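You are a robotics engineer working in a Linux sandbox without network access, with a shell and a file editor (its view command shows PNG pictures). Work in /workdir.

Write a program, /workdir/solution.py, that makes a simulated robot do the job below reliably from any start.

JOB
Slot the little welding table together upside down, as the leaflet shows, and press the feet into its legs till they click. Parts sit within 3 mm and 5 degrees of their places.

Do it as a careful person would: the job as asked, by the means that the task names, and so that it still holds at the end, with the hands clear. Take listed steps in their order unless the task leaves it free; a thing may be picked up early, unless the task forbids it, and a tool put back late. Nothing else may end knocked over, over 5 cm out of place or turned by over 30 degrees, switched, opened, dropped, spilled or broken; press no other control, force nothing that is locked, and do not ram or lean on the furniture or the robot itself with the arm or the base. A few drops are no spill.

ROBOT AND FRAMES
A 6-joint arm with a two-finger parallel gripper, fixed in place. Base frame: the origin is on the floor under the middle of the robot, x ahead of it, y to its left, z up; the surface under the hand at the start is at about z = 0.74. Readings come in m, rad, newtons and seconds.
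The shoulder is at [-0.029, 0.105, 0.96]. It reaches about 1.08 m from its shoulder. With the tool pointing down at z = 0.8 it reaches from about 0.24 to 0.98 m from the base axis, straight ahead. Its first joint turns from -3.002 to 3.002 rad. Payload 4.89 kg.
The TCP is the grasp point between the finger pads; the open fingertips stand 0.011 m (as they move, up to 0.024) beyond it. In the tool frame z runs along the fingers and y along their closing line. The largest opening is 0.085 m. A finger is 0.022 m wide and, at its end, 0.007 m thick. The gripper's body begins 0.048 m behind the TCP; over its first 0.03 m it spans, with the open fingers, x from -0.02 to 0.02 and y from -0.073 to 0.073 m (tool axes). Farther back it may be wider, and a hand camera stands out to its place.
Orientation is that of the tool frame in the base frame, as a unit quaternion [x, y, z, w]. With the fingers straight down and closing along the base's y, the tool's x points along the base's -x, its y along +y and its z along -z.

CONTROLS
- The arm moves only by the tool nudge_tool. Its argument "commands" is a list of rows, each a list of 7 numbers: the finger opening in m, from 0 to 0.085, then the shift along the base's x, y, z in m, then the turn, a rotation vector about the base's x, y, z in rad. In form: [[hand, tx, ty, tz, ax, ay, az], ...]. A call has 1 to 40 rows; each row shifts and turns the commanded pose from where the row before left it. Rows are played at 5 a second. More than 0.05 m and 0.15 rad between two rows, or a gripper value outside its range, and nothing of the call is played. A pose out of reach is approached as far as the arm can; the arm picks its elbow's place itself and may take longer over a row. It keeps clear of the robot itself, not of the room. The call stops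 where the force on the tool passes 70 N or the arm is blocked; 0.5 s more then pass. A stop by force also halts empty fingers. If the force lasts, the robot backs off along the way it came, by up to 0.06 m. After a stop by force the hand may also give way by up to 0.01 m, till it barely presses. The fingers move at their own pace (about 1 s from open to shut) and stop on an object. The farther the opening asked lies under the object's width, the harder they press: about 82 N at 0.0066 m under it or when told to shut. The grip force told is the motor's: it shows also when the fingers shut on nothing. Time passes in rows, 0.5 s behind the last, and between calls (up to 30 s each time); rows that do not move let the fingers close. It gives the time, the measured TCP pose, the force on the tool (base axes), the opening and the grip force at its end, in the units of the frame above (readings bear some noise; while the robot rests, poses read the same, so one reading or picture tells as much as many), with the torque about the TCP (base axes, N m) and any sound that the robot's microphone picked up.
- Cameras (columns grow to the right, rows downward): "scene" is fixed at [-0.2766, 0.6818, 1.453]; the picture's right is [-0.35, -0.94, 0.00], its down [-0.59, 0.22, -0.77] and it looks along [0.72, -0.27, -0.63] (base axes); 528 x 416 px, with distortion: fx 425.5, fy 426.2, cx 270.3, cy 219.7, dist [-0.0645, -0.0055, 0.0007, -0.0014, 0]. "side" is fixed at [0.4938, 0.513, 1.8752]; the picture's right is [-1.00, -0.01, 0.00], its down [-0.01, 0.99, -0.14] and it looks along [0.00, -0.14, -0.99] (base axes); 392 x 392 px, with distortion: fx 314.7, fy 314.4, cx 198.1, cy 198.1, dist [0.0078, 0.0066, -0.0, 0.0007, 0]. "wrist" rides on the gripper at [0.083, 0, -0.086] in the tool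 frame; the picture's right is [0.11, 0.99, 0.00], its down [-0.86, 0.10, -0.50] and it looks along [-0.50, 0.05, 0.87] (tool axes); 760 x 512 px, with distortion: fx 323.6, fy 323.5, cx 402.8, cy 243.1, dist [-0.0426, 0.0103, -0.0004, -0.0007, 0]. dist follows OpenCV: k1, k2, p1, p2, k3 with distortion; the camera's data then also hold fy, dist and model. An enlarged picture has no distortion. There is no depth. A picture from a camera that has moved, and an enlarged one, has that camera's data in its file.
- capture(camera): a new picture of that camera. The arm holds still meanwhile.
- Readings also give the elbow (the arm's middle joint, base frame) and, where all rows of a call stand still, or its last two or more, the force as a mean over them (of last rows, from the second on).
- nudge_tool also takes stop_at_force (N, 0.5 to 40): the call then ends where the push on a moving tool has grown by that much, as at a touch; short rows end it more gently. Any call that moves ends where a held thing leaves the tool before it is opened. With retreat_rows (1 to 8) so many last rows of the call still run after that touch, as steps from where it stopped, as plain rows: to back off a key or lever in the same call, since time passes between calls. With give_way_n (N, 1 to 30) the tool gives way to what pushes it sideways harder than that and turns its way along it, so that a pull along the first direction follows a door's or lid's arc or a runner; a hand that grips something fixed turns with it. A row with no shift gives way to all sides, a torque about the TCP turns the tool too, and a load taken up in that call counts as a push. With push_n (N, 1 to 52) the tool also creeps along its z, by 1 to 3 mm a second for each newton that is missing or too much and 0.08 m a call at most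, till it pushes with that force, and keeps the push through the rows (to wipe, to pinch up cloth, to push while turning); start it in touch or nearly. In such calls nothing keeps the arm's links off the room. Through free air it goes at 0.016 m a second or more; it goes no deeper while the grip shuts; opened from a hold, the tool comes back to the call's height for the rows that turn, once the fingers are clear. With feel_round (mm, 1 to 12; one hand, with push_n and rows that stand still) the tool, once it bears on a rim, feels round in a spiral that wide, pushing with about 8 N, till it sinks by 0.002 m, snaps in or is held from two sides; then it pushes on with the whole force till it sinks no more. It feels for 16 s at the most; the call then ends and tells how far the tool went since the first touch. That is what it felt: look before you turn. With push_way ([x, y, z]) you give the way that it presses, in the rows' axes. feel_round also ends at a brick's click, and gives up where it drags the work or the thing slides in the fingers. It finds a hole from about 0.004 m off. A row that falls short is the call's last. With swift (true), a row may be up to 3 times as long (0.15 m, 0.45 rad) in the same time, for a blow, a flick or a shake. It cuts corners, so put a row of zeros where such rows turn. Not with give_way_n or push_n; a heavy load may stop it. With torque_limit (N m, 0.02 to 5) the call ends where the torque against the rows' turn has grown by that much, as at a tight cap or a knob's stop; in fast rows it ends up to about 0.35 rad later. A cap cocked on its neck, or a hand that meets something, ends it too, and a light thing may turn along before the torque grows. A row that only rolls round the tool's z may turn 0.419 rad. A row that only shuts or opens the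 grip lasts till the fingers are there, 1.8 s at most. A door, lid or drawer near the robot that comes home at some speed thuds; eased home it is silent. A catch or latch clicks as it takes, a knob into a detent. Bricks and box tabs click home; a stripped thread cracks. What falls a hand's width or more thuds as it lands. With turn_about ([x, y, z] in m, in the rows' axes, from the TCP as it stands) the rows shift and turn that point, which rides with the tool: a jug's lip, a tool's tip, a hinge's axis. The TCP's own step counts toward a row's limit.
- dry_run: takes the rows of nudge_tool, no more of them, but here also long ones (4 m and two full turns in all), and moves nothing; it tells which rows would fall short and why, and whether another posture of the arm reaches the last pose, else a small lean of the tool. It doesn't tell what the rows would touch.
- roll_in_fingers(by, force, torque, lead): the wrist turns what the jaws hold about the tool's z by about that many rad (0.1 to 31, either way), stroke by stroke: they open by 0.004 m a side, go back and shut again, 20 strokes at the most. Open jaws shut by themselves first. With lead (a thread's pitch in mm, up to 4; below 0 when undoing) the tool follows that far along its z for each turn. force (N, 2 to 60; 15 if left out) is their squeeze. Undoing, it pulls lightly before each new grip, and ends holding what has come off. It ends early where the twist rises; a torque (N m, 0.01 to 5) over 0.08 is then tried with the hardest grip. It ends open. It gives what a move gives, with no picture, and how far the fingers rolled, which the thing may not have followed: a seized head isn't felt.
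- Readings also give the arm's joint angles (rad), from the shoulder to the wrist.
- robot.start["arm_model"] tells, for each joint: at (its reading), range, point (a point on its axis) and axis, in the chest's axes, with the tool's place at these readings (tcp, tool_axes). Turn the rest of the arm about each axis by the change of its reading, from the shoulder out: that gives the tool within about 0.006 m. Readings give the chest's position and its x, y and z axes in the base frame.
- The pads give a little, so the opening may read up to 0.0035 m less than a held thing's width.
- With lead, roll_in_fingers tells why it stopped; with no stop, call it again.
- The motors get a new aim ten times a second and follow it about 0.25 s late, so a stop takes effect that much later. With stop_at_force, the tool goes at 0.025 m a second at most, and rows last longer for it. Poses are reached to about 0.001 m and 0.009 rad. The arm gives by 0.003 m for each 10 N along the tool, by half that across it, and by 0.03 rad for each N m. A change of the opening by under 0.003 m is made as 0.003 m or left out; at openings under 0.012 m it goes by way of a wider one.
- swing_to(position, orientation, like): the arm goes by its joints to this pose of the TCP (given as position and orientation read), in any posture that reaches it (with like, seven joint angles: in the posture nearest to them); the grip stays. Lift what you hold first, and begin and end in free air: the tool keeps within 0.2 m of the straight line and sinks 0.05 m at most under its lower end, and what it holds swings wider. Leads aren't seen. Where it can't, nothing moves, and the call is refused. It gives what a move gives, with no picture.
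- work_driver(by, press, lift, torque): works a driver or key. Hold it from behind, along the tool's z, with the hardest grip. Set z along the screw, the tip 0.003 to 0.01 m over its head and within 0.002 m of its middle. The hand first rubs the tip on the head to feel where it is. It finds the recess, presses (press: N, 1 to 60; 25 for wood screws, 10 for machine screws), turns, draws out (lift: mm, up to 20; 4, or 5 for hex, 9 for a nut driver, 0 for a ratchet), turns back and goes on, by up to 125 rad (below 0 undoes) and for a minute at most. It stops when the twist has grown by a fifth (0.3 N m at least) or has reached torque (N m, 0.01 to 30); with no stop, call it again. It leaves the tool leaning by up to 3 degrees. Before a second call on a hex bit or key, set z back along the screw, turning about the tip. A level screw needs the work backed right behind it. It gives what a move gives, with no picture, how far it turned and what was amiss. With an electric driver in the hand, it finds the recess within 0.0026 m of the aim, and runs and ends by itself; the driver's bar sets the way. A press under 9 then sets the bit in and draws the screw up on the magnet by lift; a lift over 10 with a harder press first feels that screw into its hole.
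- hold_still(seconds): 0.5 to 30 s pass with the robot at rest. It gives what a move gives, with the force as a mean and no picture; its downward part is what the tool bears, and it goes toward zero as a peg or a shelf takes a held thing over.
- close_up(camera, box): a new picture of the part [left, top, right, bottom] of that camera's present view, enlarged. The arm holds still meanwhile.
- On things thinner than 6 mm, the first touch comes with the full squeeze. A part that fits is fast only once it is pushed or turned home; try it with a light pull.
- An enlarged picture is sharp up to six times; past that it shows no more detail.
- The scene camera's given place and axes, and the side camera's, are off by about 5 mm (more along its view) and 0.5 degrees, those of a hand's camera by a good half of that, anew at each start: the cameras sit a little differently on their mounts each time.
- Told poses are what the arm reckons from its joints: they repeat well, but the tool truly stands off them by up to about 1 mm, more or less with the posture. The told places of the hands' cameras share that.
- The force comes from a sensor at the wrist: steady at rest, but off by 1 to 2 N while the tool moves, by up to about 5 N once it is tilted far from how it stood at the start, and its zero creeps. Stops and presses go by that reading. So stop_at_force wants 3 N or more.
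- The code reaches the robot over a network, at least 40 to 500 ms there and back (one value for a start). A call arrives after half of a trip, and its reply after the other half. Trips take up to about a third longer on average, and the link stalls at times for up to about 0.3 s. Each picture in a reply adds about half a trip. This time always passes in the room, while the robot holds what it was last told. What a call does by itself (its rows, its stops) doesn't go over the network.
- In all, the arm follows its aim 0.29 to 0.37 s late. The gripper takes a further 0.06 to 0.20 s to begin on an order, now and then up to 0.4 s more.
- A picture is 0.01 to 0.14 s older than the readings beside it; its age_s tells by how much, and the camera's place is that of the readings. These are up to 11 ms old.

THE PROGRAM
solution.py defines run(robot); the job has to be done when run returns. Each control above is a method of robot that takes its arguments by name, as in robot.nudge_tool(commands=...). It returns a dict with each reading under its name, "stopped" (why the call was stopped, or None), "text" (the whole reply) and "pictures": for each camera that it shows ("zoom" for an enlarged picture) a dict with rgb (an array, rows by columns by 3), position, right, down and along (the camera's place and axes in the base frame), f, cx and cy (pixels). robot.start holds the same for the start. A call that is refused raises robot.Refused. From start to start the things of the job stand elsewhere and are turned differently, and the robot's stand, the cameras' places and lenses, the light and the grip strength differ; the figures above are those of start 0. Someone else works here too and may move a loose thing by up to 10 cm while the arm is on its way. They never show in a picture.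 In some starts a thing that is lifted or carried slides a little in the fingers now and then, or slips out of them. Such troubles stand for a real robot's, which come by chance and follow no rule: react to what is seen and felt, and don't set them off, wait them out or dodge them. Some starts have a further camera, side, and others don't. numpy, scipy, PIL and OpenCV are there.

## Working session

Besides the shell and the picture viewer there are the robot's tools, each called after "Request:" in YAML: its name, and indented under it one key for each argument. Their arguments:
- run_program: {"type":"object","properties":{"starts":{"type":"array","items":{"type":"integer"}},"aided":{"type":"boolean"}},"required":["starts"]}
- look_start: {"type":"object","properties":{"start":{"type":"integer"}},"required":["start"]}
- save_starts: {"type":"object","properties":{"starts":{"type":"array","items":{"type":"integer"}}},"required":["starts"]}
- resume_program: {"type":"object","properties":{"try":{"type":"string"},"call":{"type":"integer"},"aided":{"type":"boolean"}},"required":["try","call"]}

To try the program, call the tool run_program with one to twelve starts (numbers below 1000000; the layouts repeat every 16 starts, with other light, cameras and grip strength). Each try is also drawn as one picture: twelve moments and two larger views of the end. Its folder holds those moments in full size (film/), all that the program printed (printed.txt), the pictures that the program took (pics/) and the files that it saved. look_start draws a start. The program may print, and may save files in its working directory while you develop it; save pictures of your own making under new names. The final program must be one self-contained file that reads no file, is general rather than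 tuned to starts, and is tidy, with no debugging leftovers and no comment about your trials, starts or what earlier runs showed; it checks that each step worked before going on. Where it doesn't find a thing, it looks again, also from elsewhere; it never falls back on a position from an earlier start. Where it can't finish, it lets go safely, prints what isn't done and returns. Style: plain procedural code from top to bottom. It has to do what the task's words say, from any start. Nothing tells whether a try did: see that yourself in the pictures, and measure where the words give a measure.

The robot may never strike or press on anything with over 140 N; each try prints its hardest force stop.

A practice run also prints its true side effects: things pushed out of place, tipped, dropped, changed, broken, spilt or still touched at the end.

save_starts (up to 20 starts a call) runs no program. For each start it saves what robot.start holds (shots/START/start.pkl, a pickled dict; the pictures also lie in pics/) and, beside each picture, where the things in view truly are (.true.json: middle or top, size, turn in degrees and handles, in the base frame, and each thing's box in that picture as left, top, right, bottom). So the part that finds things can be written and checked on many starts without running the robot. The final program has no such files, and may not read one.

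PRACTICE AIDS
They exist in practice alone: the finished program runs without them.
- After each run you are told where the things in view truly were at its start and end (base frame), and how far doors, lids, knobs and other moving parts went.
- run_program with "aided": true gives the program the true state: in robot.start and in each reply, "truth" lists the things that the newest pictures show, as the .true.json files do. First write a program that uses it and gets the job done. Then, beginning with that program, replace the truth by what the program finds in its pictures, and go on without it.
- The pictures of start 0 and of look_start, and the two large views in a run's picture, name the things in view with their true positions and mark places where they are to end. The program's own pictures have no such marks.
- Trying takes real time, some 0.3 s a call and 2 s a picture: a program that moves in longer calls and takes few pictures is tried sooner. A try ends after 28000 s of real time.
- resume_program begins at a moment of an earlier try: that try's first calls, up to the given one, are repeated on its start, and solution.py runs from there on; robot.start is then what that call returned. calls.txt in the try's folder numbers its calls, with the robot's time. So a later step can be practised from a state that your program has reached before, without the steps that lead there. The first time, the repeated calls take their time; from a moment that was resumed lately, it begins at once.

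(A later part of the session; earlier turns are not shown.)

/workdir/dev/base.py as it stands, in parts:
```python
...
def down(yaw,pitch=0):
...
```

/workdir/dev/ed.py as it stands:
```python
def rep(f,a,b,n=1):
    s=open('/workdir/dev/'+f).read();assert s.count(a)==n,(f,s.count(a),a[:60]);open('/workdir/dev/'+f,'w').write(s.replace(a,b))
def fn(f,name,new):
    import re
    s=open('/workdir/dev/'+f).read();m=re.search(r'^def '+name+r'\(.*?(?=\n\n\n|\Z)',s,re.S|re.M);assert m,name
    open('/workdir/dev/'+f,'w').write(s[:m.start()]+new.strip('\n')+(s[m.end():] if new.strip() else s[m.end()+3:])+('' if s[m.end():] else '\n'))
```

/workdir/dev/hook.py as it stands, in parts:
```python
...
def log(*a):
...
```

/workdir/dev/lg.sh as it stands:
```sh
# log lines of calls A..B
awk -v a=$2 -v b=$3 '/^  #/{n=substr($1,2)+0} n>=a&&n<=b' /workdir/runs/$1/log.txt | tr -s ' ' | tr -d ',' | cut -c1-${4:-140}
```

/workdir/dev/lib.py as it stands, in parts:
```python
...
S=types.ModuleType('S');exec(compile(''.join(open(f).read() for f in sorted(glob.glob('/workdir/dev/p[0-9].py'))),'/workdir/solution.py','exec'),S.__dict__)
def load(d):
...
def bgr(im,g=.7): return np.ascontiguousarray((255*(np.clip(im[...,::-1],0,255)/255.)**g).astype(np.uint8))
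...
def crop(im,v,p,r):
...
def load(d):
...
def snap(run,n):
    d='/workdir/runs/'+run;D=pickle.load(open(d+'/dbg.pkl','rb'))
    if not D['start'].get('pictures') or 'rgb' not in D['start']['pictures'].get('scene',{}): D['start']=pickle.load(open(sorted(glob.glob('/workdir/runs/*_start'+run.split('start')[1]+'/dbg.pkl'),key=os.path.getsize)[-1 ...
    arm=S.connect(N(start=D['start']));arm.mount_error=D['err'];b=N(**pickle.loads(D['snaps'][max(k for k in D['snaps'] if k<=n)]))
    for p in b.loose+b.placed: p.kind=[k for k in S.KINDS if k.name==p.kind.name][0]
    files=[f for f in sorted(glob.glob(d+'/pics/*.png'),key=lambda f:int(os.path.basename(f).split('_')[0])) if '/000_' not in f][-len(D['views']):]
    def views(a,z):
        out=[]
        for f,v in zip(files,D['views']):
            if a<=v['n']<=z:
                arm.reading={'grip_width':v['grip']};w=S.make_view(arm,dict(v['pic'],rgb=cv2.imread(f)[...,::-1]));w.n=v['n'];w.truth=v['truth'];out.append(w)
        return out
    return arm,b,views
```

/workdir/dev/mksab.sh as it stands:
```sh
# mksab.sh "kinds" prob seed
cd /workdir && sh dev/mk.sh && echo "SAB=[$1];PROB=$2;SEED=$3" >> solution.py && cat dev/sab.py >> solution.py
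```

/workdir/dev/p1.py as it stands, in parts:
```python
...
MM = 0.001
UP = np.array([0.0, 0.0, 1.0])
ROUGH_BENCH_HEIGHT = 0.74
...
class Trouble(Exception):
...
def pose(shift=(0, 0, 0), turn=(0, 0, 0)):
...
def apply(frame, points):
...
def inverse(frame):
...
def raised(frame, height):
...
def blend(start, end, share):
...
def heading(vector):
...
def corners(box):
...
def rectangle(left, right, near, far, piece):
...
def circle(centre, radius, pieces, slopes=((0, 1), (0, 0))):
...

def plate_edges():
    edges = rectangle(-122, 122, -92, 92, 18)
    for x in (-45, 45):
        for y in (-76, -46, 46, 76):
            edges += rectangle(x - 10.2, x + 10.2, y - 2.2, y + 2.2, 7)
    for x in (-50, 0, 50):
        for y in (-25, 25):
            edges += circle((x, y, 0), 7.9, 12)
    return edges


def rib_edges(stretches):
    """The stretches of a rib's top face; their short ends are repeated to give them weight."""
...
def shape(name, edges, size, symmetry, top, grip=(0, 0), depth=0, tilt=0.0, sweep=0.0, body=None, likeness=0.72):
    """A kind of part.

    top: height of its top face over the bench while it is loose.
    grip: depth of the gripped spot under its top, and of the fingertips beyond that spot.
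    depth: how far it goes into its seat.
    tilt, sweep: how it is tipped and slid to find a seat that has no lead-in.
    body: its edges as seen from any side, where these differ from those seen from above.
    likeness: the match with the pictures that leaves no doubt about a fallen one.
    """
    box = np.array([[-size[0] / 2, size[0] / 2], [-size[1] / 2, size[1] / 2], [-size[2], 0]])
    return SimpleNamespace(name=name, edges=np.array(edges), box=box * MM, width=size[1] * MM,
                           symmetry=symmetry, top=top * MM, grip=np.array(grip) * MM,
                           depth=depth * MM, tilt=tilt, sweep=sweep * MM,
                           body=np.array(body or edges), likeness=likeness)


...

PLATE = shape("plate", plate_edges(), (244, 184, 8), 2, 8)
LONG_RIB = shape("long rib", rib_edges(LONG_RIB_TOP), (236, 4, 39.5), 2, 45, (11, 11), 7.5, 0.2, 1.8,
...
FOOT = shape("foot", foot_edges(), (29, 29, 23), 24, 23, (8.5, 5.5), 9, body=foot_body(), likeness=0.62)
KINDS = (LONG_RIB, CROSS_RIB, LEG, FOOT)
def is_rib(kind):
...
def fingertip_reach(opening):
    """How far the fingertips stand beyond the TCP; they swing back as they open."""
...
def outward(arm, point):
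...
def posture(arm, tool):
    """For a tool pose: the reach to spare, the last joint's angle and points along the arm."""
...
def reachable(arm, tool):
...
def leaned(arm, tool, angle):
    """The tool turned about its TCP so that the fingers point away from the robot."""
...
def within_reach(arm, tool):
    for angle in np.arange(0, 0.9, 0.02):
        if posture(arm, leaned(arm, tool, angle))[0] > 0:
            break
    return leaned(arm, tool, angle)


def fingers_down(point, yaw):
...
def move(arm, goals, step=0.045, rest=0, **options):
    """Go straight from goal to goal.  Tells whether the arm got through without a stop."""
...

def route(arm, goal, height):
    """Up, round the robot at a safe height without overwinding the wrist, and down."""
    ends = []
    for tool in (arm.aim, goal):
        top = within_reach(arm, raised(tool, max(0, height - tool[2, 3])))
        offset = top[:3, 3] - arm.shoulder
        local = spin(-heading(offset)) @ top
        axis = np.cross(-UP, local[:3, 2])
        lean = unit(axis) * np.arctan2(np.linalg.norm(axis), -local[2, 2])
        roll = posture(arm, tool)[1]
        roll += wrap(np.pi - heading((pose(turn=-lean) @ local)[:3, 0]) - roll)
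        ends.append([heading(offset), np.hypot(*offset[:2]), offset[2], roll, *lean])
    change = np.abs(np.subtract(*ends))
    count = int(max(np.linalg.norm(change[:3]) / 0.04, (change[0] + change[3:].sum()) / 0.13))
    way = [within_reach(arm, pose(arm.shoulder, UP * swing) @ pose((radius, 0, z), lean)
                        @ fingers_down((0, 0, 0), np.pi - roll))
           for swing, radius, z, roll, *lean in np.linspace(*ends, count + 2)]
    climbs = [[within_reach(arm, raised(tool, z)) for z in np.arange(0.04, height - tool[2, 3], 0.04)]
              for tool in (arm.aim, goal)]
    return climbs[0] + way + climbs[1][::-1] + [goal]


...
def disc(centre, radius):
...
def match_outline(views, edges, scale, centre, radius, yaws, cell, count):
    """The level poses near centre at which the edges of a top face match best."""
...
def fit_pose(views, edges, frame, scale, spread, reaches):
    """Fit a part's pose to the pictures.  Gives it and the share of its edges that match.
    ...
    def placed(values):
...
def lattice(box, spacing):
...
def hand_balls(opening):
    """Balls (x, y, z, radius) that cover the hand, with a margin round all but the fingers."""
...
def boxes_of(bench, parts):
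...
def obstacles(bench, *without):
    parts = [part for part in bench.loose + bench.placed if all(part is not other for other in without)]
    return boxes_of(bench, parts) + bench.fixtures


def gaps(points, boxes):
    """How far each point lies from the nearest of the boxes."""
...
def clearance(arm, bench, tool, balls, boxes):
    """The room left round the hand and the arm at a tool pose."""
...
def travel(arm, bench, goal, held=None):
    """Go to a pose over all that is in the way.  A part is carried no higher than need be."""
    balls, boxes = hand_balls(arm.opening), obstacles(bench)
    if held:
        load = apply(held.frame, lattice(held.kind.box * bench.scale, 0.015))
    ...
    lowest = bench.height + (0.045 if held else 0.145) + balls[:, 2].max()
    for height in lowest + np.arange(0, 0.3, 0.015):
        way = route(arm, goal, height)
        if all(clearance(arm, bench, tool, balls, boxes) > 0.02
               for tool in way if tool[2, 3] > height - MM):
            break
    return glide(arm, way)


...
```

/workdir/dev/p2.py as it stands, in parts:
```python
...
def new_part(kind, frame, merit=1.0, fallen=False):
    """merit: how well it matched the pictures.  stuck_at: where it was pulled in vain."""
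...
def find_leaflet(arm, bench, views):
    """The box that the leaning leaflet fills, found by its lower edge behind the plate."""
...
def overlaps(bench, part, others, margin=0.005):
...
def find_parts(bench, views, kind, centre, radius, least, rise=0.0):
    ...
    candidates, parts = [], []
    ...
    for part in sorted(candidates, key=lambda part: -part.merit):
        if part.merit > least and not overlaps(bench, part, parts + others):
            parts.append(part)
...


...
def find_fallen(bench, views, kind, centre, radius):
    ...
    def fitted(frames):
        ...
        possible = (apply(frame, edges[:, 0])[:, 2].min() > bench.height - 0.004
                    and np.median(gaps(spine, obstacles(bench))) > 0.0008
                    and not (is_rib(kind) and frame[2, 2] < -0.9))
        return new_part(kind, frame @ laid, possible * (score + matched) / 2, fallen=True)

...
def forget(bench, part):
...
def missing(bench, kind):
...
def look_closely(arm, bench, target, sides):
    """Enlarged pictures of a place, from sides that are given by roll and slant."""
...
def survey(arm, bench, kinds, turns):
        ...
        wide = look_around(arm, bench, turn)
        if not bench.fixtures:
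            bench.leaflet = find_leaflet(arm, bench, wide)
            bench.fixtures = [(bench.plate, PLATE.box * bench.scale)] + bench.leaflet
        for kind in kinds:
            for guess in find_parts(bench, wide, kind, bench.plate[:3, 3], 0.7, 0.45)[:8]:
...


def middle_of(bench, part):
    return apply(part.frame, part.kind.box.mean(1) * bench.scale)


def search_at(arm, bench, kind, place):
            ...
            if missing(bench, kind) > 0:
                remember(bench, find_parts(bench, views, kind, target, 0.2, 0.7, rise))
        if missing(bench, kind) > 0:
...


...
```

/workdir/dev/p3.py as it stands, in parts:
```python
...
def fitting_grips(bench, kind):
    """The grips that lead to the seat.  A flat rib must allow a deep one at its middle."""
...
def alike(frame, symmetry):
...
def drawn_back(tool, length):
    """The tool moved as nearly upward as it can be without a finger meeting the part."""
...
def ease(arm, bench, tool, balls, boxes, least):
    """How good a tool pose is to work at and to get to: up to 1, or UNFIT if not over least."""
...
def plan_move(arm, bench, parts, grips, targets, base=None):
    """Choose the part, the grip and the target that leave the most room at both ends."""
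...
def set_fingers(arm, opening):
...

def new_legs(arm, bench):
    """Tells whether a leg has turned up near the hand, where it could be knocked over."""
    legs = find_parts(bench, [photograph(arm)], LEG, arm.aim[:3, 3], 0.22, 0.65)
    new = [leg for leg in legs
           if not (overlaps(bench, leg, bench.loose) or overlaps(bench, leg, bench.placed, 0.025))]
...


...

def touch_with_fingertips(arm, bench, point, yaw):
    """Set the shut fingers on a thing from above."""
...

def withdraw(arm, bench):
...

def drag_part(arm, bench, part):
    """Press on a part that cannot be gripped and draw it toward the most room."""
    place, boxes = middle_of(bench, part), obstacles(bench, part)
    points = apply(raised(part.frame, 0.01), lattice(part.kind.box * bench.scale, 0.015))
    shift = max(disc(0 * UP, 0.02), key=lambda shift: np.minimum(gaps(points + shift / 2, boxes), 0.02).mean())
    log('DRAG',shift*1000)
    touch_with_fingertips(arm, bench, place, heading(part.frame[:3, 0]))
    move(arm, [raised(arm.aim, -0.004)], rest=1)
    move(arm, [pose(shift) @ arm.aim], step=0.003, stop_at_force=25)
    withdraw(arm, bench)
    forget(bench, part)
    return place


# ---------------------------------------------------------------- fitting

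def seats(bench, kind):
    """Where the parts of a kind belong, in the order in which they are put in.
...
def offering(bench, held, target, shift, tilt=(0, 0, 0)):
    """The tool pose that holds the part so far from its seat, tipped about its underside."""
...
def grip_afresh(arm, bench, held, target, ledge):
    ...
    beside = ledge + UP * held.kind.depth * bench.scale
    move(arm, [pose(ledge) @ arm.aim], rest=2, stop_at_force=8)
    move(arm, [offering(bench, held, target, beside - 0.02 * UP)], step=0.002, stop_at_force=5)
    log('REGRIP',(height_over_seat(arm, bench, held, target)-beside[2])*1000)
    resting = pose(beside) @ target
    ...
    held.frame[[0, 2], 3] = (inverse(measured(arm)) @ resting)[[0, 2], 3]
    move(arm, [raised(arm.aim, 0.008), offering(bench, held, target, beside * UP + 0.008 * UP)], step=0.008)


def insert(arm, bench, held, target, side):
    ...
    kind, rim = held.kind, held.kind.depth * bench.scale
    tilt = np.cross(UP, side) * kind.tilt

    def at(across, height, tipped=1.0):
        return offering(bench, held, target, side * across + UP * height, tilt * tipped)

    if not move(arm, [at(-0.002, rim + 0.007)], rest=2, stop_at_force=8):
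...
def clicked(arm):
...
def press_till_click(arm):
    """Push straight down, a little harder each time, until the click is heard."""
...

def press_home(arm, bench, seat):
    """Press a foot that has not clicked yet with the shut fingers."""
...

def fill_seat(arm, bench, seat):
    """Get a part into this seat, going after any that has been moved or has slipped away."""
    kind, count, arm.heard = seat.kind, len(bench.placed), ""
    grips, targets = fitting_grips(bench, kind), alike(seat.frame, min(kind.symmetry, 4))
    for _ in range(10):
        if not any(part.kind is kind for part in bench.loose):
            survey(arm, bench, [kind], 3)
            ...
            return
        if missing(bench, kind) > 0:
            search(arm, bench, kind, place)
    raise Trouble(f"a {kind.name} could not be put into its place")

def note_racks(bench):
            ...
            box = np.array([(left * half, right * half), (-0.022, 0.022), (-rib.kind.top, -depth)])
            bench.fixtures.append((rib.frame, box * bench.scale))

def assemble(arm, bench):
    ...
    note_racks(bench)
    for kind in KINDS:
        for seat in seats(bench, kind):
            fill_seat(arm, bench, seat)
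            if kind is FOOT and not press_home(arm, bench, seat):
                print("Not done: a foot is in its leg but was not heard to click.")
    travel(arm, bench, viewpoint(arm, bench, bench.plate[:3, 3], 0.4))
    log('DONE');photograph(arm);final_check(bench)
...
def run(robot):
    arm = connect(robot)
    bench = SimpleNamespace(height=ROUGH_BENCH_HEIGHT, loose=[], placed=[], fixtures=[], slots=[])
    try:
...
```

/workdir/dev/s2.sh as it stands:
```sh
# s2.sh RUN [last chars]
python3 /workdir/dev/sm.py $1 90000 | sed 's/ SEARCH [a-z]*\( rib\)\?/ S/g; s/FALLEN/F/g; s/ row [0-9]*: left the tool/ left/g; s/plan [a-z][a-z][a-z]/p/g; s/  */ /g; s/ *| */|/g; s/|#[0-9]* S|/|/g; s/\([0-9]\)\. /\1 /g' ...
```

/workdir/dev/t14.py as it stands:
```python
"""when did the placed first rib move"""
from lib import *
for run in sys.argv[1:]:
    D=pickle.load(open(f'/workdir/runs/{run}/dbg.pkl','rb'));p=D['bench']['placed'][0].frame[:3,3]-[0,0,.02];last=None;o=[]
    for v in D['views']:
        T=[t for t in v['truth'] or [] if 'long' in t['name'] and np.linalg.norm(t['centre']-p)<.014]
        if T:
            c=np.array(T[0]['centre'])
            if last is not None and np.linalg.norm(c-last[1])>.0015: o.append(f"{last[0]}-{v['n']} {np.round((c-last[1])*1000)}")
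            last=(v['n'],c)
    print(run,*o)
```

```bash
cd /workdir/dev; python3 - <<'E'
from ed import *
# low carry with detours
rep('p1.py','''def route(arm, goal, height):
    """Up, round the robot at a safe height without overwinding the wrist, and down."""''','''def route(arm, goal, height, bulge):
    """Up, round the robot in a bulging arc without overwinding the wrist, and down."""''')
rep('p1.py','''    way = [within_reach(arm, pose(arm.shoulder, UP * swing) @ pose((radius, 0, z), lean)
                        @ fingers_down((0, 0, 0), np.pi - roll))
           for swing, radius, z, roll, *lean in np.linspace(*ends, count + 2)]''','''    stops = np.linspace(*ends, count + 2)
    stops[:, 1] += bulge * np.sqrt(np.abs(np.sin(np.linspace(0, np.pi, count + 2))))
    way = [within_reach(arm, pose(arm.shoulder, UP * swing) @ pose((radius, 0, z), lean)
                        @ fingers_down((0, 0, 0), np.pi - roll)) for swing, radius, z, roll, *lean in stops]''')
rep('p1.py','''    for height in lowest + np.arange(0, 0.3, 0.015):
        way = route(arm, goal, height)
        if all(clearance(arm, bench, tool, balls, boxes) > 0.02
               for tool in way if tool[2, 3] > height - MM):
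            break
''','''    for height, bulge in product(lowest + np.arange(0, 0.3, 0.015), (0, 0.025, -0.025, 0.05, -0.05)):
        way = route(arm, goal, height, bulge)
        high = [tool for tool in way if tool[2, 3] > height - MM]
        high += [blend(a, b, 0.5) for a, b in zip(high, high[1:])]
        if all(clearance(arm, bench, tool, balls, boxes) > 0.016 for tool in high):
            break
    if held: log('carry',held.kind.name,max(height,goal[2,3])-bench.height,bulge)
''')
rep('p1.py','if posture(arm, leaned(arm, tool, angle))[0] > 0:','if posture(arm, leaned(arm, tool, angle))[0] > 0.005:')
# perception
rep('p2.py','''        if part.merit > least and not overlaps(bench, part, parts + others):''','''        level = abs(part.frame[2, 3] - centre[2]) < 0.0035
        if part.merit > least and level and not overlaps(bench, part, parts + others):''')
rep('p2.py','target, 0.2, 0.7, rise))','target, 0.2, 0.76, rise))')
rep('p2.py','''> 0.0008
                    and not (is_rib(kind) and frame[2, 2] < -0.9))
        return new_part(kind, frame @ laid, possible * (score + matched) / 2, fallen=True)''','''> 0.0008)
        unlikely = is_rib(kind) and frame[2, 2] < -0.9
        return new_part(kind, frame @ laid, possible * (score + matched) / 2 - 0.06 * unlikely, fallen=True)''')
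rep('p2.py','''def middle_of(''','''def follow_plate(arm, bench):
    """The plate lies loose: see whether it has been pushed, with all that is on it."""
    centre, yaws = bench.plate[:3, 3], heading(bench.plate[:3, 0]) + np.arange(-0.6, 0.6, 0.01)
    views = look_closely(arm, bench, centre, ((-1.5, 0), (1.5, 0)))
    matches = match_outline(views, PLATE.edges, bench.scale, centre, 0.28, yaws, 0.0015, 5)
    spread = np.array([0.003, 0.003, 0, 0, 0, 0.03])
    frame, matched = max((fit_pose(views, PLATE.body, guess, bench.scale, spread, (0.003, 0.0015, 0))
                          for _, guess in [(1, bench.plate)] + matches), key=lambda fit: fit[1])
    outline = corners(PLATE.box)
    log('plate',matched,(inverse(bench.plate)@frame)[:3,3]*1000,np.abs(apply(frame, outline) - apply(bench.plate, outline)).max()*1000)
    if matched > 0.4 and np.abs(apply(frame, outline) - apply(bench.plate, outline)).max() > MM:
        log('MOVED')
        for part in bench.placed:
            part.frame = frame @ inverse(bench.plate) @ part.frame
        bench.plate = frame


def middle_of(''')
rep('p2.py','''        if not bench.fixtures:
            bench.leaflet = find_leaflet(arm, bench, wide)
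            bench.fixtures = [(bench.plate, PLATE.box * bench.scale)] + bench.leaflet
''','''        bench.leaflet = bench.leaflet or find_leaflet(arm, bench, wide)
''')
rep('p1.py','return boxes_of(bench, parts) + bench.fixtures','return boxes_of(bench, parts) + [(bench.plate, PLATE.box * bench.scale)] + bench.leaflet + bench.racks')
rep('p3.py','bench.fixtures.append','bench.racks.append')
rep('p3.py','''    bench = SimpleNamespace(height=ROUGH_BENCH_HEIGHT, loose=[], placed=[], fixtures=[], slots=[])''','''    bench = SimpleNamespace(height=ROUGH_BENCH_HEIGHT, scale=1.0, plate=pose(),
                            loose=[], placed=[], leaflet=[], racks=[], slots=[])''')
fn('p1.py','plate_edges','''
def plate_edges():
    edges = rectangle(-122, 122, -92, 92, 18)
    for x, y in product((-50, 0, 50), (-25, 25)):
        edges += circle((x, y, 0), 7.9, 12)
    return edges


def slot_edges():
    return sum((rectangle(x - 10.2, x + 10.2, y - 2.2, y + 2.2, 7)
                for x, y in product((-45, 45), (-76, -46, 46, 76))), [])
''')
rep('p1.py','PLATE = shape("plate", plate_edges(), (244, 184, 8), 2, 8)','PLATE = shape("plate", plate_edges() + slot_edges(), (244, 184, 8), 2, 8, body=plate_edges())')
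rep('p1.py','body: its edges as seen from any side, where these differ from those seen from above.','body: the edges to go by once it has left its first place or is built on.')
# fitting
rep('p3.py','''    tilt = np.cross(UP, side) * kind.tilt

''','''    tilt = np.cross(UP, side) * kind.tilt
    if not reachable(arm, offering(bench, held, target, UP * rim + 0.01 * side, tilt)):
        side, tilt = -side, -tilt

''')
rep('p3.py','''    move(arm, [pose(ledge) @ arm.aim], rest=2, stop_at_force=8)
    move(arm, [offering(bench, held, target, beside - 0.02 * UP)], step=0.002, stop_at_force=5)
''','''    if not move(arm, [raised(arm.aim, 0.01), pose(ledge + 0.01 * UP) @ arm.aim], rest=2, stop_at_force=6):
        return
    if move(arm, [offering(bench, held, target, beside - 0.02 * UP)], step=0.002, stop_at_force=5):
        return
''')
rep('p3.py','''beside * UP + 0.008 * UP)], step=0.008)''','''beside * UP + 0.008 * UP)],
         step=0.004, stop_at_force=8)''')
fn('p3.py','touch_with_fingertips','''
def touch_with_fingertips(arm, bench, part, points):
    """Set the shut fingers on a part from above, at the handiest point.  Tells whether they can."""
    best, chosen, boxes = -5, None, obstacles(bench, part)
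    for point, turn, lean in product(points, np.arange(4) * np.pi / 2, (0, 0.4)):
        tool = leaned(arm, fingers_down(point + 0.06 * UP, heading(part.frame[:3, 0]) + turn), lean)
        tool = within_reach(arm, tool)
        tool = pose(point - apply(tool, UP * fingertip_reach(0))) @ tool
        merit = ease(arm, bench, tool, hand_balls(0), boxes, -5) - 5 * np.linalg.norm(point - points[0])
        if merit > best:
            best, chosen = merit, tool
    if chosen is None:
        return False
    set_fingers(arm, 0)
    return (travel(arm, bench, raised(chosen, 0.03))
            and not move(arm, [raised(chosen, -0.03)], step=0.002, stop_at_force=12))
''')
fn('p3.py','drag_part','''
def drag_part(arm, bench, part):
    """Press on a part that cannot be gripped, and draw it toward the robot and the most room."""
    def promise(shift):
        return np.minimum(gaps(points + shift / 2, boxes), 0.02).mean() - 0.02 * shift @ outward(arm, place)

    place, boxes, box = middle_of(bench, part), obstacles(bench, part), part.kind.box * bench.scale
    points, size = apply(raised(part.frame, 0.01), lattice(box, 0.015)), np.ptp(box, axis=1)
    top, length = np.r_[place[:2], points[:, 2].max()], part.frame[:3, size.argmax()] * size.max() * [1, 1, 0]
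    log('DRAG',max(disc(0 * UP, 0.025), key=promise)*1000)
    if touch_with_fingertips(arm, bench, part, [top + share * length for share in (0, 0.35, -0.35)]):
        move(arm, [raised(arm.aim, -0.004)], rest=1)
        move(arm, [pose(max(disc(0 * UP, 0.025), key=promise)) @ arm.aim], step=0.003, stop_at_force=12)
    withdraw(arm, bench)
    forget(bench, part)
    return place
''')
fn('p3.py','press_home','''
def press_home(arm, bench, foot):
    """Press a foot that has not clicked yet with the shut fingers."""
    for _ in range(2):
        if not clicked(arm):
            if touch_with_fingertips(arm, bench, foot, [foot.frame[:3, 3]]):
                press_till_click(arm)
            withdraw(arm, bench)
    return clicked(arm)
''')
rep('p3.py','''        new_legs(arm, bench)
    elif''','''        new_legs(arm, bench)
        if np.hypot(*(frame - seat.frame)[:2, 3]) > 0.0015:
            follow_plate(arm, bench)
    elif''')
rep('p3.py','''def fill_seat(arm, bench, seat):''','def fill_seat(arm, bench, kind, number):')
rep('p3.py','''    kind, count, arm.heard = seat.kind, len(bench.placed), ""
    grips, targets = fitting_grips(bench, kind), alike(seat.frame, min(kind.symmetry, 4))
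    for _ in range(10):
''','''    grips, count, arm.heard = fitting_grips(bench, kind), len(bench.placed), ""
    for _ in range(12):
        seat = seats(bench, kind)[number]
        targets = alike(seat.frame, min(kind.symmetry, 4))
''')
rep('p3.py','''            return
        if missing(bench, kind) > 0:
''','''            return
        follow_plate(arm, bench)
        if missing(bench, kind) > 0:
''')
rep('p3.py','''    for kind in KINDS:
        for seat in seats(bench, kind):
            fill_seat(arm, bench, seat)
            if kind is FOOT and not press_home(arm, bench, seat):
                print("Not done: a foot is in its leg but was not heard to click.")
''','''    for kind, number in product(KINDS, range(4)):
        fill_seat(arm, bench, kind, number)
        if kind is FOOT and not press_home(arm, bench, bench.placed[-1]):
            print("Not done: a foot is in its leg but was not heard to click.")
''')
rep('lib.py',"""    files=[f for f in sorted(glob.glob(d+'/pics/*.png'),key=lambda f:int(os.path.basename(f).split('_')[0])) if '/000_' not in f][-len""","""    if hasattr(b,'fixtures'): b.leaflet=b.fixtures[1:2];b.racks=b.fixtures[2:]
    files=[f for f in sorted(glob.glob(d+'/pics/*.png'),key=lambda f:int(os.path.basename(f).split('_')[0])) if '/000_' not in f][-len""")
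E
cat > t15.py <<'E'
"""carry heights of legs, offline"""
from lib import *
import time
out=[];S.log=lambda *a:a[0]=='carry' and out.append(f'{a[2]*100:.0f}'+('' if not a[3] else '+-'[a[3]<0]));S.glide=lambda a,w:True
R={}
for d in sorted(glob.glob('/workdir/runs/01[59]*')+glob.glob('/workdir/runs/02*')): R[int(d.split('start')[1])%16]=os.path.basename(d)
t0=time.time()
for k,run in sorted(R.items()):
    D=pickle.load(open(f'/workdir/runs/{run}/dbg.pkl','rb'))
    if not D.get('snaps'): continue
    arm,b,_=snap(run,min(D['snaps']));b.loose=[p for p in b.loose if not S.is_rib(p.kind)]
    b.placed=[S.new_part(K,s.frame) for K in S.KINDS[:2] for s in S.seats(b,K)];out.append(f'|{k}:')
    for K in S.KINDS[2:]:
        G=S.fitting_grips(b,K);out.append('/')
        for s in S.seats(b,K):
            pl=S.plan_move(arm,b,[p for p in b.loose if p.kind is K],G,S.alike(s.frame,4),s.base);S.forget(b,pl.part)
            arm.aim=S.drawn_back(pl.frame@pl.grip.taking,.04);arm.opening=K.width*b.scale
            S.travel(arm,b,S.raised(pl.target@pl.grip.taking,K.depth+.038),N(kind=K,frame=S.inverse(pl.grip.taking),width=arm.opening));b.placed.append(S.new_part(K,s.frame))
print(*out,time.time()-t0)
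E
python3 t15.py
```

```text
|0: / 18 18 18 18 / 20- 20+ 20 20 |1: / 19+ 19+ 26 19 / 20+ 20 20 20+ |2: / 19+ 19 19 19- / 20+ 20 20- 20 |3: / 18+ 18 18- 18- / 19- 19+ 19 19 |4: / 18 18 18- 24 / 19- 19+ 19- 19+ |5: / 18 18- 18 25 / 19 19+ 19+ 19 |6: / 24 18- 24- 27- / 19- 19- 19 21- |7: / 17 17 17+ 17 / 18- 18+ 18+ 18 |8: / 18 18 18 18 / 19+ 19+ 19+ 19+ |9: / 22 17 17+ 17+ / 18- 18 18+ 18 |10: / 24 18 18 18+ / 19 19- 19 19 |11: / 18+ 18 18 18- / 19+ 19 19 19 |12: / 18- 18+ 22- 18- / 18 18 18+ 18+ |13: / 24 22- 24+ 18+ / 19- 19- 19- 19 |14: / 18- 18- 23 18- / 18 18 18+ 18- |15: / 18- 18 18- 18+ / 19- 19- 19- 19+ 39.81907343864441
```

```bash
cd /workdir
sh dev/mksab.sh "0,1,2,3" 0.2 2
```

```text
(no output)
```

Request:
run_program:
  starts: [100,101,104,105,106,109]
  aided: true

```text
start 100: the program ran to its end; ended at 1037 s after 296 calls; force stops 0; side effects: none; picture: runs/023_start100/film.png
truly, at the start (base frame, m): long rib middle [0.196, 0.73, 0.774], turned -47.0 degrees; cross rib middle [0.596, 0.391, 0.777], turned -47.0 degrees; table leg middle [0.223, 0.927, 0.803], turned -57.0 degrees; long rib middle [0.225, 0.757, 0.774], turned -47.0 degrees; cross rib middle [0.623, 0.362, 0.777], turned -47.0 degrees; table leg middle [0.473, 0.929, 0.803], turned -49.0 degrees; long rib middle [0.254, 0.784, 0.774], turned -47.0 degrees; cross rib middle [0.65, 0.334, 0.777], turned -47.0 degrees; table leg middle [0.335, 0.82, 0.803], turned -51.0 degrees; long rib middle [0.282, 0.811, 0.774], turned -47.0 degrees; cross rib middle [0.677, 0.305, 0.777], turned -47.0 degrees; table leg middle [0.53, 0.745, 0.803], turned -32.0 degrees; rubber foot middle [0.824, 0.341, 0.76], turned -166.0 degrees; rubber foot middle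 [0.615, 0.455, 0.76], turned 96.0 degrees; rubber foot middle [0.667, 0.602, 0.76], turned -115.0 degrees; rubber foot middle [0.46, 0.381, 0.76], turned -51.0 degrees
truly, at the end (base frame, m): long rib middle [0.397, 0.559, 0.769], turned -99.0 degrees; cross rib middle [0.596, 0.391, 0.777], turned -47.0 degrees; table leg middle [0.223, 0.927, 0.803], turned -57.0 degrees; long rib middle [0.371, 0.561, 0.759], turned -98.0 degrees; cross rib middle [0.623, 0.362, 0.777], turned -47.0 degrees; table leg middle [0.473, 0.929, 0.803], turned -49.0 degrees; long rib middle [0.254, 0.784, 0.774], turned -47.0 degrees; cross rib middle [0.65, 0.334, 0.777], turned -47.0 degrees; table leg middle [0.335, 0.82, 0.803], turned -51.0 degrees; long rib middle [0.282, 0.811, 0.774], turned -47.0 degrees; cross rib middle [0.677, 0.305, 0.777], turned -47.0 degrees; table leg middle [0.53, 0.745, 0.803], turned -32.0 degrees; rubber foot middle [0.824, 0.341, 0.76], turned -166.0 degrees; rubber foot middle [0.615, 0.455, 0.76], turned 96.0 degrees; rubber foot middle [0.667, 0.602, 0.76], turned -115.0 degrees; rubber foot middle [0.46, 0.381, 0.76], turned -51.0 degrees
Stopped: a long rib could not be put into its place.
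Not done: long rib, 3 of 4 not fitted.
Not done: cross rib, 4 of 4 not fitted.
Not done: leg, 4 of 4 not fitted.
Not done: foot, 4 of 4 not fitted.

start 101: the program ran to its end; ended at 2704 s after 1052 calls; force stops 0; side effects: none; picture: runs/023_start101/film.png
truly, at the start (base frame, m): long rib middle [0.071, 0.681, 0.76], turned -40.0 degrees; cross rib middle [0.509, 0.394, 0.763], turned -40.0 degrees; table leg middle [0.169, 0.957, 0.79], turned -55.0 degrees; long rib middle [0.097, 0.712, 0.76], turned -40.0 degrees; cross rib middle [0.54, 0.368, 0.763], turned -40.0 degrees; table leg middle [0.239, 0.867, 0.79], turned -65.0 degrees; long rib middle [0.123, 0.742, 0.76], turned -40.0 degrees; cross rib middle [0.571, 0.342, 0.763], turned -40.0 degrees; table leg middle [0.371, 0.771, 0.79], turned -44.0 degrees; long rib middle [0.149, 0.773, 0.76], turned -40.0 degrees; cross rib middle [0.602, 0.317, 0.763], turned -40.0 degrees; table leg middle [0.318, 0.753, 0.79], turned -39.0 degrees; rubber foot middle [0.634, 0.582, 0.746], turned -156.0 degrees; rubber foot middle [0.598, 0.198, 0.746], turned -37.0 degrees; rubber foot middle [0.776, 0.358, 0.746], turned 147.0 degrees; rubber foot middle [0.603, 0.487, 0.746], turned -82.0 degrees
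truly, at the end (base frame, m): long rib middle [0.382, 0.584, 0.755], turned -175.0 degrees; cross rib middle [0.462, 0.544, 0.758], turned 5.0 degrees; table leg middle [0.3, 0.469, 0.798], turned -85.0 degrees; long rib middle [0.38, 0.614, 0.755], turned -175.0 degrees; cross rib middle [0.492, 0.547, 0.758], turned 5.0 degrees; table leg middle [0.29, 0.591, 0.798], turned 5.0 degrees; long rib middle [0.39, 0.491, 0.755], turned -175.0 degrees; cross rib middle [0.31, 0.531, 0.758], turned 5.0 degrees; table leg middle [0.482, 0.484, 0.798], turned -85.0 degrees; long rib middle [0.392, 0.461, 0.755], turned -175.0 degrees; cross rib middle [0.279, 0.528, 0.758], turned 5.0 degrees; table leg middle [0.472, 0.606, 0.798], turned -85.0 degrees; rubber foot middle [0.482, 0.484, 0.856], turned 174.0 degrees; rubber foot middle [0.29, 0.591, 0.856], turned -126.0 degrees; rubber foot middle [0.472, 0.606, 0.856], turned 133.0 degrees; rubber foot middle [0.705, 0.47, 0.749], turned -143.0 degrees
Stopped: a foot could not be put into its place.
Not done: foot, 1 of 4 not fitted.

start 104: the program ran to its end; ended at 2402 s after 945 calls; force stops 0; side effects: none; picture: runs/023_start104/film.png
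truly, at the start (base frame, m): long rib middle [0.262, 0.612, 0.771], turned -46.0 degrees; cross rib middle [0.663, 0.275, 0.775], turned -46.0 degrees; table leg middle [0.48, 0.833, 0.8], turned -38.0 degrees; long rib middle [0.29, 0.639, 0.771], turned -46.0 degrees; cross rib middle [0.69, 0.247, 0.775], turned -46.0 degrees; table leg middle [0.394, 0.774, 0.8], turned -70.0 degrees; long rib middle [0.319, 0.666, 0.771], turned -46.0 degrees; cross rib middle [0.717, 0.218, 0.775], turned -46.0 degrees; table leg middle [0.483, 0.627, 0.8], turned -48.0 degrees; long rib middle [0.347, 0.694, 0.771], turned -46.0 degrees; cross rib middle [0.745, 0.19, 0.775], turned -46.0 degrees; table leg middle [0.612, 0.625, 0.8], turned -93.0 degrees; rubber foot middle [0.503, 0.723, 0.758], turned 157.0 degrees; rubber foot middle [0.512, 0.274, 0.758], turned -154.0 degrees; rubber foot middle [0.773, 0.486, 0.758], turned 153.0 degrees; rubber foot middle [0.744, 0.416, 0.758], turned -2.0 degrees
truly, at the end (base frame, m): long rib middle [0.545, 0.391, 0.766], turned 173.0 degrees; cross rib middle [0.476, 0.445, 0.77], turned -7.0 degrees; table leg middle [0.647, 0.485, 0.808], turned -97.0 degrees; long rib middle [0.541, 0.362, 0.766], turned 173.0 degrees; cross rib middle [0.447, 0.449, 0.77], turned -7.0 degrees; table leg middle [0.47, 0.507, 0.808], turned -7.0 degrees; long rib middle [0.556, 0.481, 0.766], turned 173.0 degrees; cross rib middle [0.624, 0.426, 0.77], turned -7.0 degrees; table leg middle [0.454, 0.388, 0.808], turned -97.0 degrees; long rib middle [0.56, 0.51, 0.766], turned 173.0 degrees; cross rib middle [0.654, 0.422, 0.77], turned -7.0 degrees; table leg middle [0.632, 0.365, 0.808], turned -97.0 degrees; rubber foot middle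 [0.47, 0.507, 0.865], turned -167.0 degrees; rubber foot middle [0.454, 0.388, 0.865], turned -176.0 degrees; rubber foot middle [0.647, 0.485, 0.865], turned 72.0 degrees; rubber foot middle [0.632, 0.365, 0.865], turned -22.0 degrees

start 105: the program ran to its end; ended at 1828 s after 744 calls; force stops 0; side effects: none; picture: runs/023_start105/film.png
truly, at the start (base frame, m): long rib middle [0.289, 0.676, 0.759], turned -44.0 degrees; cross rib middle [0.703, 0.349, 0.762], turned -44.0 degrees; table leg middle [0.399, 0.872, 0.786], turned -68.0 degrees; long rib middle [0.315, 0.702, 0.759], turned -44.0 degrees; cross rib middle [0.722, 0.316, 0.762], turned -45.0 degrees; table leg middle [0.409, 0.81, 0.786], turned -48.0 degrees; long rib middle [0.34, 0.729, 0.759], turned -44.0 degrees; cross rib middle [0.756, 0.298, 0.762], turned -44.0 degrees; table leg middle [0.426, 0.759, 0.786], turned -38.0 degrees; long rib middle [0.366, 0.755, 0.759], turned -44.0 degrees; cross rib middle [0.783, 0.272, 0.762], turned -44.0 degrees; table leg middle [0.452, 0.648, 0.786], turned -80.0 degrees; rubber foot middle [0.817, 0.525, 0.746], turned 32.0 degrees; rubber foot middle [0.447, 0.481, 0.746], turned 29.0 degrees; rubber foot middle [0.757, 0.508, 0.746], turned -88.0 degrees; rubber foot middle [0.927, 0.457, 0.746], turned -81.0 degrees
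truly, at the end (base frame, m): long rib middle [0.538, 0.498, 0.754], turned -57.0 degrees; cross rib middle [0.535, 0.58, 0.757], turned -57.0 degrees; table leg middle [0.667, 0.482, 0.794], turned -57.0 degrees; long rib middle [0.515, 0.483, 0.754], turned -57.0 degrees; cross rib middle [0.52, 0.604, 0.757], turned -57.0 degrees; table leg middle [0.576, 0.623, 0.794], turned -57.0 degrees; long rib middle [0.61, 0.545, 0.754], turned -57.0 degrees; cross rib middle [0.613, 0.463, 0.757], turned -57.0 degrees; table leg middle [0.481, 0.562, 0.794], turned -57.0 degrees; long rib middle [0.633, 0.56, 0.754], turned -57.0 degrees; cross rib middle [0.628, 0.439, 0.757], turned -57.0 degrees; table leg middle [0.573, 0.42, 0.794], turned -57.0 degrees; rubber foot middle [0.576, 0.623, 0.847], turned 42.0 degrees; rubber foot middle [0.481, 0.562, 0.847], turned 22.0 degrees; rubber foot middle [0.669, 0.478, 0.854], turned 30.0 degrees; rubber foot middle [0.573, 0.42, 0.847], turned -57.0 degrees
Stopped: a foot was not found.
Not done: foot, 1 of 4 not fitted.

start 106: the program ran to its end; ended at 3359 s after 1190 calls; force stops 0; side effects: ts foot2 on the floor; picture: runs/023_start106/film.png
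truly, at the start (base frame, m): long rib middle [0.341, 0.67, 0.763], turned -42.0 degrees; cross rib middle [0.765, 0.368, 0.767], turned -42.0 degrees; table leg middle [0.346, 0.885, 0.794], turned -49.0 degrees; long rib middle [0.369, 0.701, 0.763], turned -42.0 degrees; cross rib middle [0.796, 0.339, 0.767], turned -42.0 degrees; table leg middle [0.457, 0.804, 0.794], turned -24.0 degrees; long rib middle [0.398, 0.732, 0.763], turned -42.0 degrees; cross rib middle [0.827, 0.311, 0.767], turned -42.0 degrees; table leg middle [0.489, 0.761, 0.794], turned -26.0 degrees; long rib middle [0.426, 0.763, 0.763], turned -42.0 degrees; cross rib middle [0.858, 0.282, 0.767], turned -42.0 degrees; table leg middle [0.533, 0.75, 0.794], turned -31.0 degrees; rubber foot middle [1.024, 0.359, 0.748], turned -129.0 degrees; rubber foot middle [0.917, 0.404, 0.748], turned 127.0 degrees; rubber foot middle [0.619, 0.394, 0.748], turned 117.0 degrees; rubber foot middle [0.933, 0.235, 0.748], turned -166.0 degrees
truly, at the end (base frame, m): 
Stopped: a foot was not found.
Not done: foot, 1 of 4 not fitted.

start 109: the program ran to its end; ended at 4068 s after 1453 calls; force stops 1, the hardest at 70 N; side effects: ts foot3 on the floor; picture: runs/023_start109/film.png
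truly, at the start (base frame, m): long rib middle [0.183, 0.64, 0.77], turned -44.0 degrees; cross rib middle [0.597, 0.322, 0.774], turned -44.0 degrees; table leg middle [0.409, 0.785, 0.801], turned -26.0 degrees; long rib middle [0.212, 0.67, 0.77], turned -44.0 degrees; cross rib middle [0.626, 0.293, 0.774], turned -44.0 degrees; table leg middle [0.242, 0.811, 0.801], turned -91.0 degrees; long rib middle [0.241, 0.699, 0.77], turned -44.0 degrees; cross rib middle [0.656, 0.264, 0.774], turned -44.0 degrees; table leg middle [0.34, 0.733, 0.801], turned -48.0 degrees; long rib middle [0.27, 0.728, 0.77], turned -44.0 degrees; cross rib middle [0.685, 0.235, 0.774], turned -44.0 degrees; table leg middle [0.387, 0.691, 0.801], turned -5.0 degrees; rubber foot middle [0.329, 0.393, 0.756], turned -133.0 degrees; rubber foot middle [0.574, 0.606, 0.756], turned 78.0 degrees; rubber foot middle [0.88, 0.285, 0.756], turned -64.0 degrees; rubber foot middle [0.433, 0.257, 0.756], turned -19.0 degrees
truly, at the end (base frame, m): 
Stopped: a foot was not found.
Not done: foot, 2 of 4 not fitted.
```

```bash
cd /workdir; sh dev/s2.sh 023 420; grep -h "^plate" runs/023*/log.txt | awk '{printf "%.2f/%.1f ",$2,$NF}'
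```

```text
023_start100 plans 46 grip 36.2 clicks 0|...4.99 0.54 0.|#183 F 0.90 -0.8 0.2 0.5 90.|#183 DRAG -24.99 0.54 0.|#201 F 0.89 0.8 -0.1 0.5 90.|#201 DRAG -24.99 0.54 0.|#219 F 0.90 -0.9 0.2 0.4 90.|#219 DRAG -24.99 0.54 0.|#237 F 0.89 0.8 -0.2 0.4 90.|#237 DRAG -24.99 0.54 0.|#255 F 0.90 0.8 -0.1 0.5 90.|#255 DRAG -24.99 0.54 0.|#273 F 0.91 -0.9 0.5 0.4 90.|#273 DRAG -24.99 0.54 0.|#291 F 0.89 -0.8 0.3 0.6 90.|#291 TROUBLE a long rib could not be put into its place
023_start101 plans 34 grip 62.3 clicks 3|...5|#955 F 0.85 0.4 -0.2 -0.1 90.|#955 p 0.32 0.89 -16|#968 pushed foo 8.828|#973 pushed foo 9.0619|#978 pushed foo 8.8151|#983 pushed foo 8.9031|#984 PUTBACK foot 0.15|#1001 F 0.85 -0.1 -0.5 0.1 90.|#1001 p 0.3 0.89 -16|#1014 pushed foo 9.0866|#1019 pushed foo 9.0083|#1024 pushed foo 8.7459|#1029 pushed foo 9.1225|#1030 PUTBACK foot 0.15|#1047 F 0.83 0.2 -0.9 0.7 90.|#1047 TROUBLE a foot could not be put into its place
023_start104 plans 65 grip 89.2 clicks 4|...|#787 F 0.88 1 -0.2 0.2 59.|#787 DRAG -23.32 -9 0.|#805 F 0.89 -0.9 0.5 0.3 59.|#805 DRAG -23.32 -9 0.|#823 F 0.88 0.9 0.3 0 59.|#823 DRAG -23.32 -9 0.|#841 F 0.90 0.9 -0.9 0 59.|#841 DRAG -23.32 -9 0.|#859 F 0.90 -0.4 0.3 -0.3 59.|#859 DRAG -23.32 -9 0.|#877 F 0.88 0.2 -0.4 0.3 59.|#877 DRAG -23.32 -9 0.|#895 F 0.90 -0.5 -0.6 -0.2 59.|#895 p -0.91 -0.72 15|#918 NOCLICK 0.8 2.4 30.4|#944 DONE|#945 FINAL 1.1 0.6 0.4 0 
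023_start105 plans 23 grip 24.0 clicks 3|...|#142 F 0.91 0.5 -0.7 -0 90.|#148 EDGE -5.99|#155 TIPPED 0.00|#161 REGRIP 11.93|#240 look cro 1.0 1.9 0.5 3.5|#407 LOST foot 0.16|#413 look foo 0.3 -0.6 0.3 -0.2|#415 look foo 0.3 -0.9 1.0 -0.4|#417 look foo 0.4 0.6 0.8 0.3|#477 LOST foot 0.17|#483 look foo 0.4 -1.8 -1.0 -0.3|#485 look foo 0.4 -1.5 0.8 1.3|#487 look foo 0.3 -0.6 0.7 1.0|#497 WIDER|#558 DRAG -18.15 -17.19 0.|#574 WIDER|#739 TROUBLE a foot was not found
023_start106 plans 47 grip 83.4 clicks 3|...k foo 0.2 -0.2 0.4 0.4|#561 look foo 0.1 0.1 -0.0 -0.2|#572 WIDER|#676 DRAG -0.81 -24.99 0.|#689 WIDER|#745 DRAG -10.25 -22.8 0.|#758 WIDER|#820 look foo 0.0 -0.1 0.1 0.5|#822 look foo 0.1 0.0 -0.1 -0.5|#824 look foo 0.0 -0.0 -0.2 0.1|#835 WIDER|#909 look foo 0.3 0.1 -0.4 0.2|#911 look foo 0.1 0.1 0.0 -0.2|#913 look foo 0.0 -0.0 0.0 0.0|#924 WIDER|#986 DRAG -0.81 -24.99 0.|#999 WIDER|#1185 TROUBLE a foot was not found
023_start109 plans 64 grip 50.5 clicks 2|...ach|#1222 reach|#1229 reach|#1230 reach|#1235 reach|#1236 reach|#1238 reach|#1239 reach|#1241 reach|#1242 reach|#1247 reach|#1248 reach|#1252 p 0.71 0.78 -14|#1254 look foo 0.1 -0.0 -0.2 0.0|#1256 look foo 0.0 0.0 -0.0 0.0|#1258 look foo 0.0 0.0 -0.0 0.0|#1266 reach|#1267 reach|#1271 WIDER|#1306 reach|#1307 reach|#1312 reach|#1313 reach|#1315 reach|#1316 reach|#1323 reach|#1324 reach|#1448 TROUBLE a foot was not found
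0.98/0.2 0.98/0.3 0.97/0.2 0.97/0.3 0.97/0.4 0.97/0.2 0.97/0.2 0.96/0.2 0.97/0.3 0.98/0.2 0.98/0.2 0.96/0.3 0.82/0.5 0.80/0.4 0.80/0.4 0.80/0.3 0.82/0.4 0.82/0.6 0.81/0.4 0.81/0.5 0.81/0.4 0.82/0.6 0.83/0.6 0.80/0.5 0.82/0.4 0.81/0.6 0.81/0.4 0.88/0.2 1.00/0.2 1.00/1.0 0.91/1.5 0.83/0.3 0.82/0.4 0.82/0.2 0.82/0.2 0.79/0.1 0.79/0.2 0.79/0.3 0.79/0.2 0.80/0.1 0.79/0.3 0.79/0.2 0.79/0.4 1.00/0.3 1.00/1.6 0.92/0.3 0.80/0.2 0.80/0.3 0.81/0.2 1.00/1.3 0.95/0.6 0.96/0.4 0.95/0.4 0.95/0.4 0.95/0.5 0.96/0.5 0.95/0.5 0.95/0.3 0.69/0.2 1.00/0.2 1.00/0.1 0.96/0.1 0.93/0.2 0.94/0.3 0.93/0.2 0.94/0.2 0.94/0.3 0.93/0.2 0.94/0.1 0.94/0.2 0.94/0.1 0.93/0.3 0.94/0.1 0.94/0.4 0.94/0.3 0.94/0.3 
```

```bash
cd /workdir; sh dev/lg.sh 023_start100 184 191 110 | grep -v picture; echo; sh dev/lg.sh 023_start104 788 795 110 | grep -v picture; for s in 106 109; do echo; sh dev/s2.sh 023_start$s 90000 | tr '|' '\n' | grep -E "LOST foot|SHIFTED|thud|limit|blocked|PUTBACK|left" | tr '\n' '|' | cut -c1-700; done
```

```text
 #184 599.2 3 [0.4247 0.6189 1.0021] [-0.8 -0.5 -0.1] [0.08 -0.12 0.02] 0.0 27.2 
 #185 604.5 23 [0.3709 0.5625 0.8264] [-0.3 0.5 0.0] [-0.08 -0.05 0.0] 0.0 27.6 
 #186 610.4 31 [0.3709 0.5623 0.7848] [-0.2 0.7 1.0] [-0.1 -0.02 0.01] 0.0 28.5 stopped in row 26: F r 
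 #187 611.5 2 [0.3709 0.5625 0.7847] [-1.6 -1.0 9.4] [-0.15 0.01 0.02] 0.0 29.1 
 #188 614.1 9 [0.3454 0.5624 0.7805] [0.4 0.2 -0.6] [-0.02 0.04 0.0] 0.0 27.3 
 #189 615.4 3 [0.3456 0.563 0.8205] [-0.4 0.7 -1.0] [-0.13 -0.05 0.0] 0.0 27.6 
 #190 617.0 5 [0.3455 0.5628 0.9186] [0.1 0.4 -1.0] [-0.06 0.01 0.01] 0.0 27.8 
 #191 619.5 3 [0.3455 0.5629 0.9186] [0.0 0.2 -0.5] [-0.04 0.0 0.0] 0.0851 0.0 

 #788 1917.9 3 [0.9143 0.4086 0.9909] [0.5 1.1 -0.9] [-0.1 0.01 -0.02] 0.0 73.7 
 #789 1923.3 23 [0.9622 0.4605 0.8379] [-0.4 0.9 -2.0] [-0.01 -0.19 -0.07] 0.0 73.4 
 #790 1929.0 30 [0.962 0.4606 0.7988] [0.0 0.7 -0.1] [-0.03 -0.03 -0.03] 0.0 73.0 stopped in row 25: F r 
 #791 1930.2 2 [0.9619 0.4604 0.7985] [-1.6 0.2 6.1] [-0.06 -0.07 -0.06] 0.0 73.3 
 #792 1932.8 9 [0.9389 0.4513 0.7943] [0.2 1.3 -1.6] [-0.08 -0.08 -0.08] 0.0 73.4 
 #793 1934.2 3 [0.939 0.4512 0.834] [-0.2 1.5 -1.6] [-0.11 -0.12 -0.11] 0.0 73.1 
 #794 1935.8 4 [0.9388 0.4514 0.9156] [0.3 1.0 -1.9] [-0.03 -0.09 -0.05] 0.0 73.6 
 #795 1938.4 3 [0.9388 0.4515 0.9155] [0.4 1.1 -2.0] [-0.04 -0.09 -0.05] 0.0853 0.0 

#395 0.0213 0.0 {'heard': 'thud thud thud'}|#395 LOST foot 0.14|

#117 SHIFTED True 0|#148 row 2: the force on the tool passed its limit at 70|#490 LOST foot 0.19|#570 SHIFTED True 0|#595 SHIFTED True 0|#620 SHIFTED True 0|#645 SHIFTED True 0|#670 SHIFTED True 0|#695 SHIFTED True 0|#720 SHIFTED True 0|#848 0.0379 0.1 {'heard': 'thud thud' 'stops so far': '1 the hardest at 70|#849 0.0211 0.0 {'heard': 'thud' 'stops so far': '1 the hardest at 70 N'}|#849 LOST foot 0.16|
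```

```bash
cd /workdir/dev; cat > v.py <<'E'
"""v.py RUN:CALL[:kind] ... crops round the odd part"""
from lib import *
ims=[]
for a in sys.argv[1:]:
    run,n,*k=a.split(':');n=int(n);arm,b,views=snap(run,n);v=views(n,n+3)[0];im=bgr(v.lens['rgb'],.6)
    if k:
        known=[S.middle_of(b,p) for p in b.loose+b.placed if not p.fallen]
        T=[t for t in v.truth if k[0] in t['name']];t=max(T,key=lambda t:min(np.linalg.norm(t['centre']-c) for c in known));print(t['centre'],t['tilt'])
        ims.append(cv2.resize(crop(im,v,np.array(t['centre']),max(t['size'])*.5+.035),(260,260),interpolation=cv2.INTER_AREA))
    else: ims.append(cv2.resize(im,(386,260),interpolation=cv2.INTER_AREA))
cv2.imwrite('foot.png',np.hstack(ims))
E
python3 v.py 023_start100:179:long 023_start104:783:foot 023_start101:965 023_start105:483; sh lg.sh 023_start101 961 970 130 | grep -v picture
```

```text
[0.371, 0.561, 0.759] 90
[0.973, 0.466, 0.759] 59
 #961 2453.4 14 [0.6989 0.4756 0.7658] [1.0 1.6 -0.2] [-0.26 0.14 -0.15] 0.0399 0.0 
 #962 2455.6 3 [0.6997 0.4757 0.7659] [0.6 1.3 0.3] [-0.19 0.1 -0.11] 0.0277 49.8 
 #963 2458.4 9 [0.697 0.4732 0.8052] [1.0 1.8 -0.7] [-0.28 0.13 -0.16] 0.0277 49.9 
carry foot 0.1765 0.05
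 #964 2465.7 29 [0.3161 0.4709 0.9106] [1.5 -0.8 -0.7] [0.25 0.21 -0.15] 0.0277 49.9 
 #965 2468.3 3 [0.3161 0.471 0.8815] [1.4 -0.9 -0.2] [0.26 0.12 -0.18] 0.0277 50.0 
inhand 0.975 [-0.04 -0.09 0.38] [-0.59 -0.07 0. ] T [ 0. -0.3 -0.4 0. ]
 #967 2470.6 3 [0.316 0.4708 0.8795] [1.4 -0.9 -0.5] [0.24 0.17 -0.18] 0.0277 50.5 
 #968 2473.3 15 [0.3161 0.471 0.8728] [1.0 -0.6 0.3] [0.21 0.14 -0.14] 0.0277 50.1 stopped in row 9: F ro 
pushed 0 0 8.828
 #969 2474.9 3 [0.3161 0.4709 0.8909] [1.4 -1.1 -0.6] [0.25 0.17 -0.18] 0.0277 50.3 
 #970 2476.7 3 [0.3161 0.4707 0.881] [1.1 -1.0 -0.7] [0.24 0.16 -0.14] 0.0277 50.2 
```

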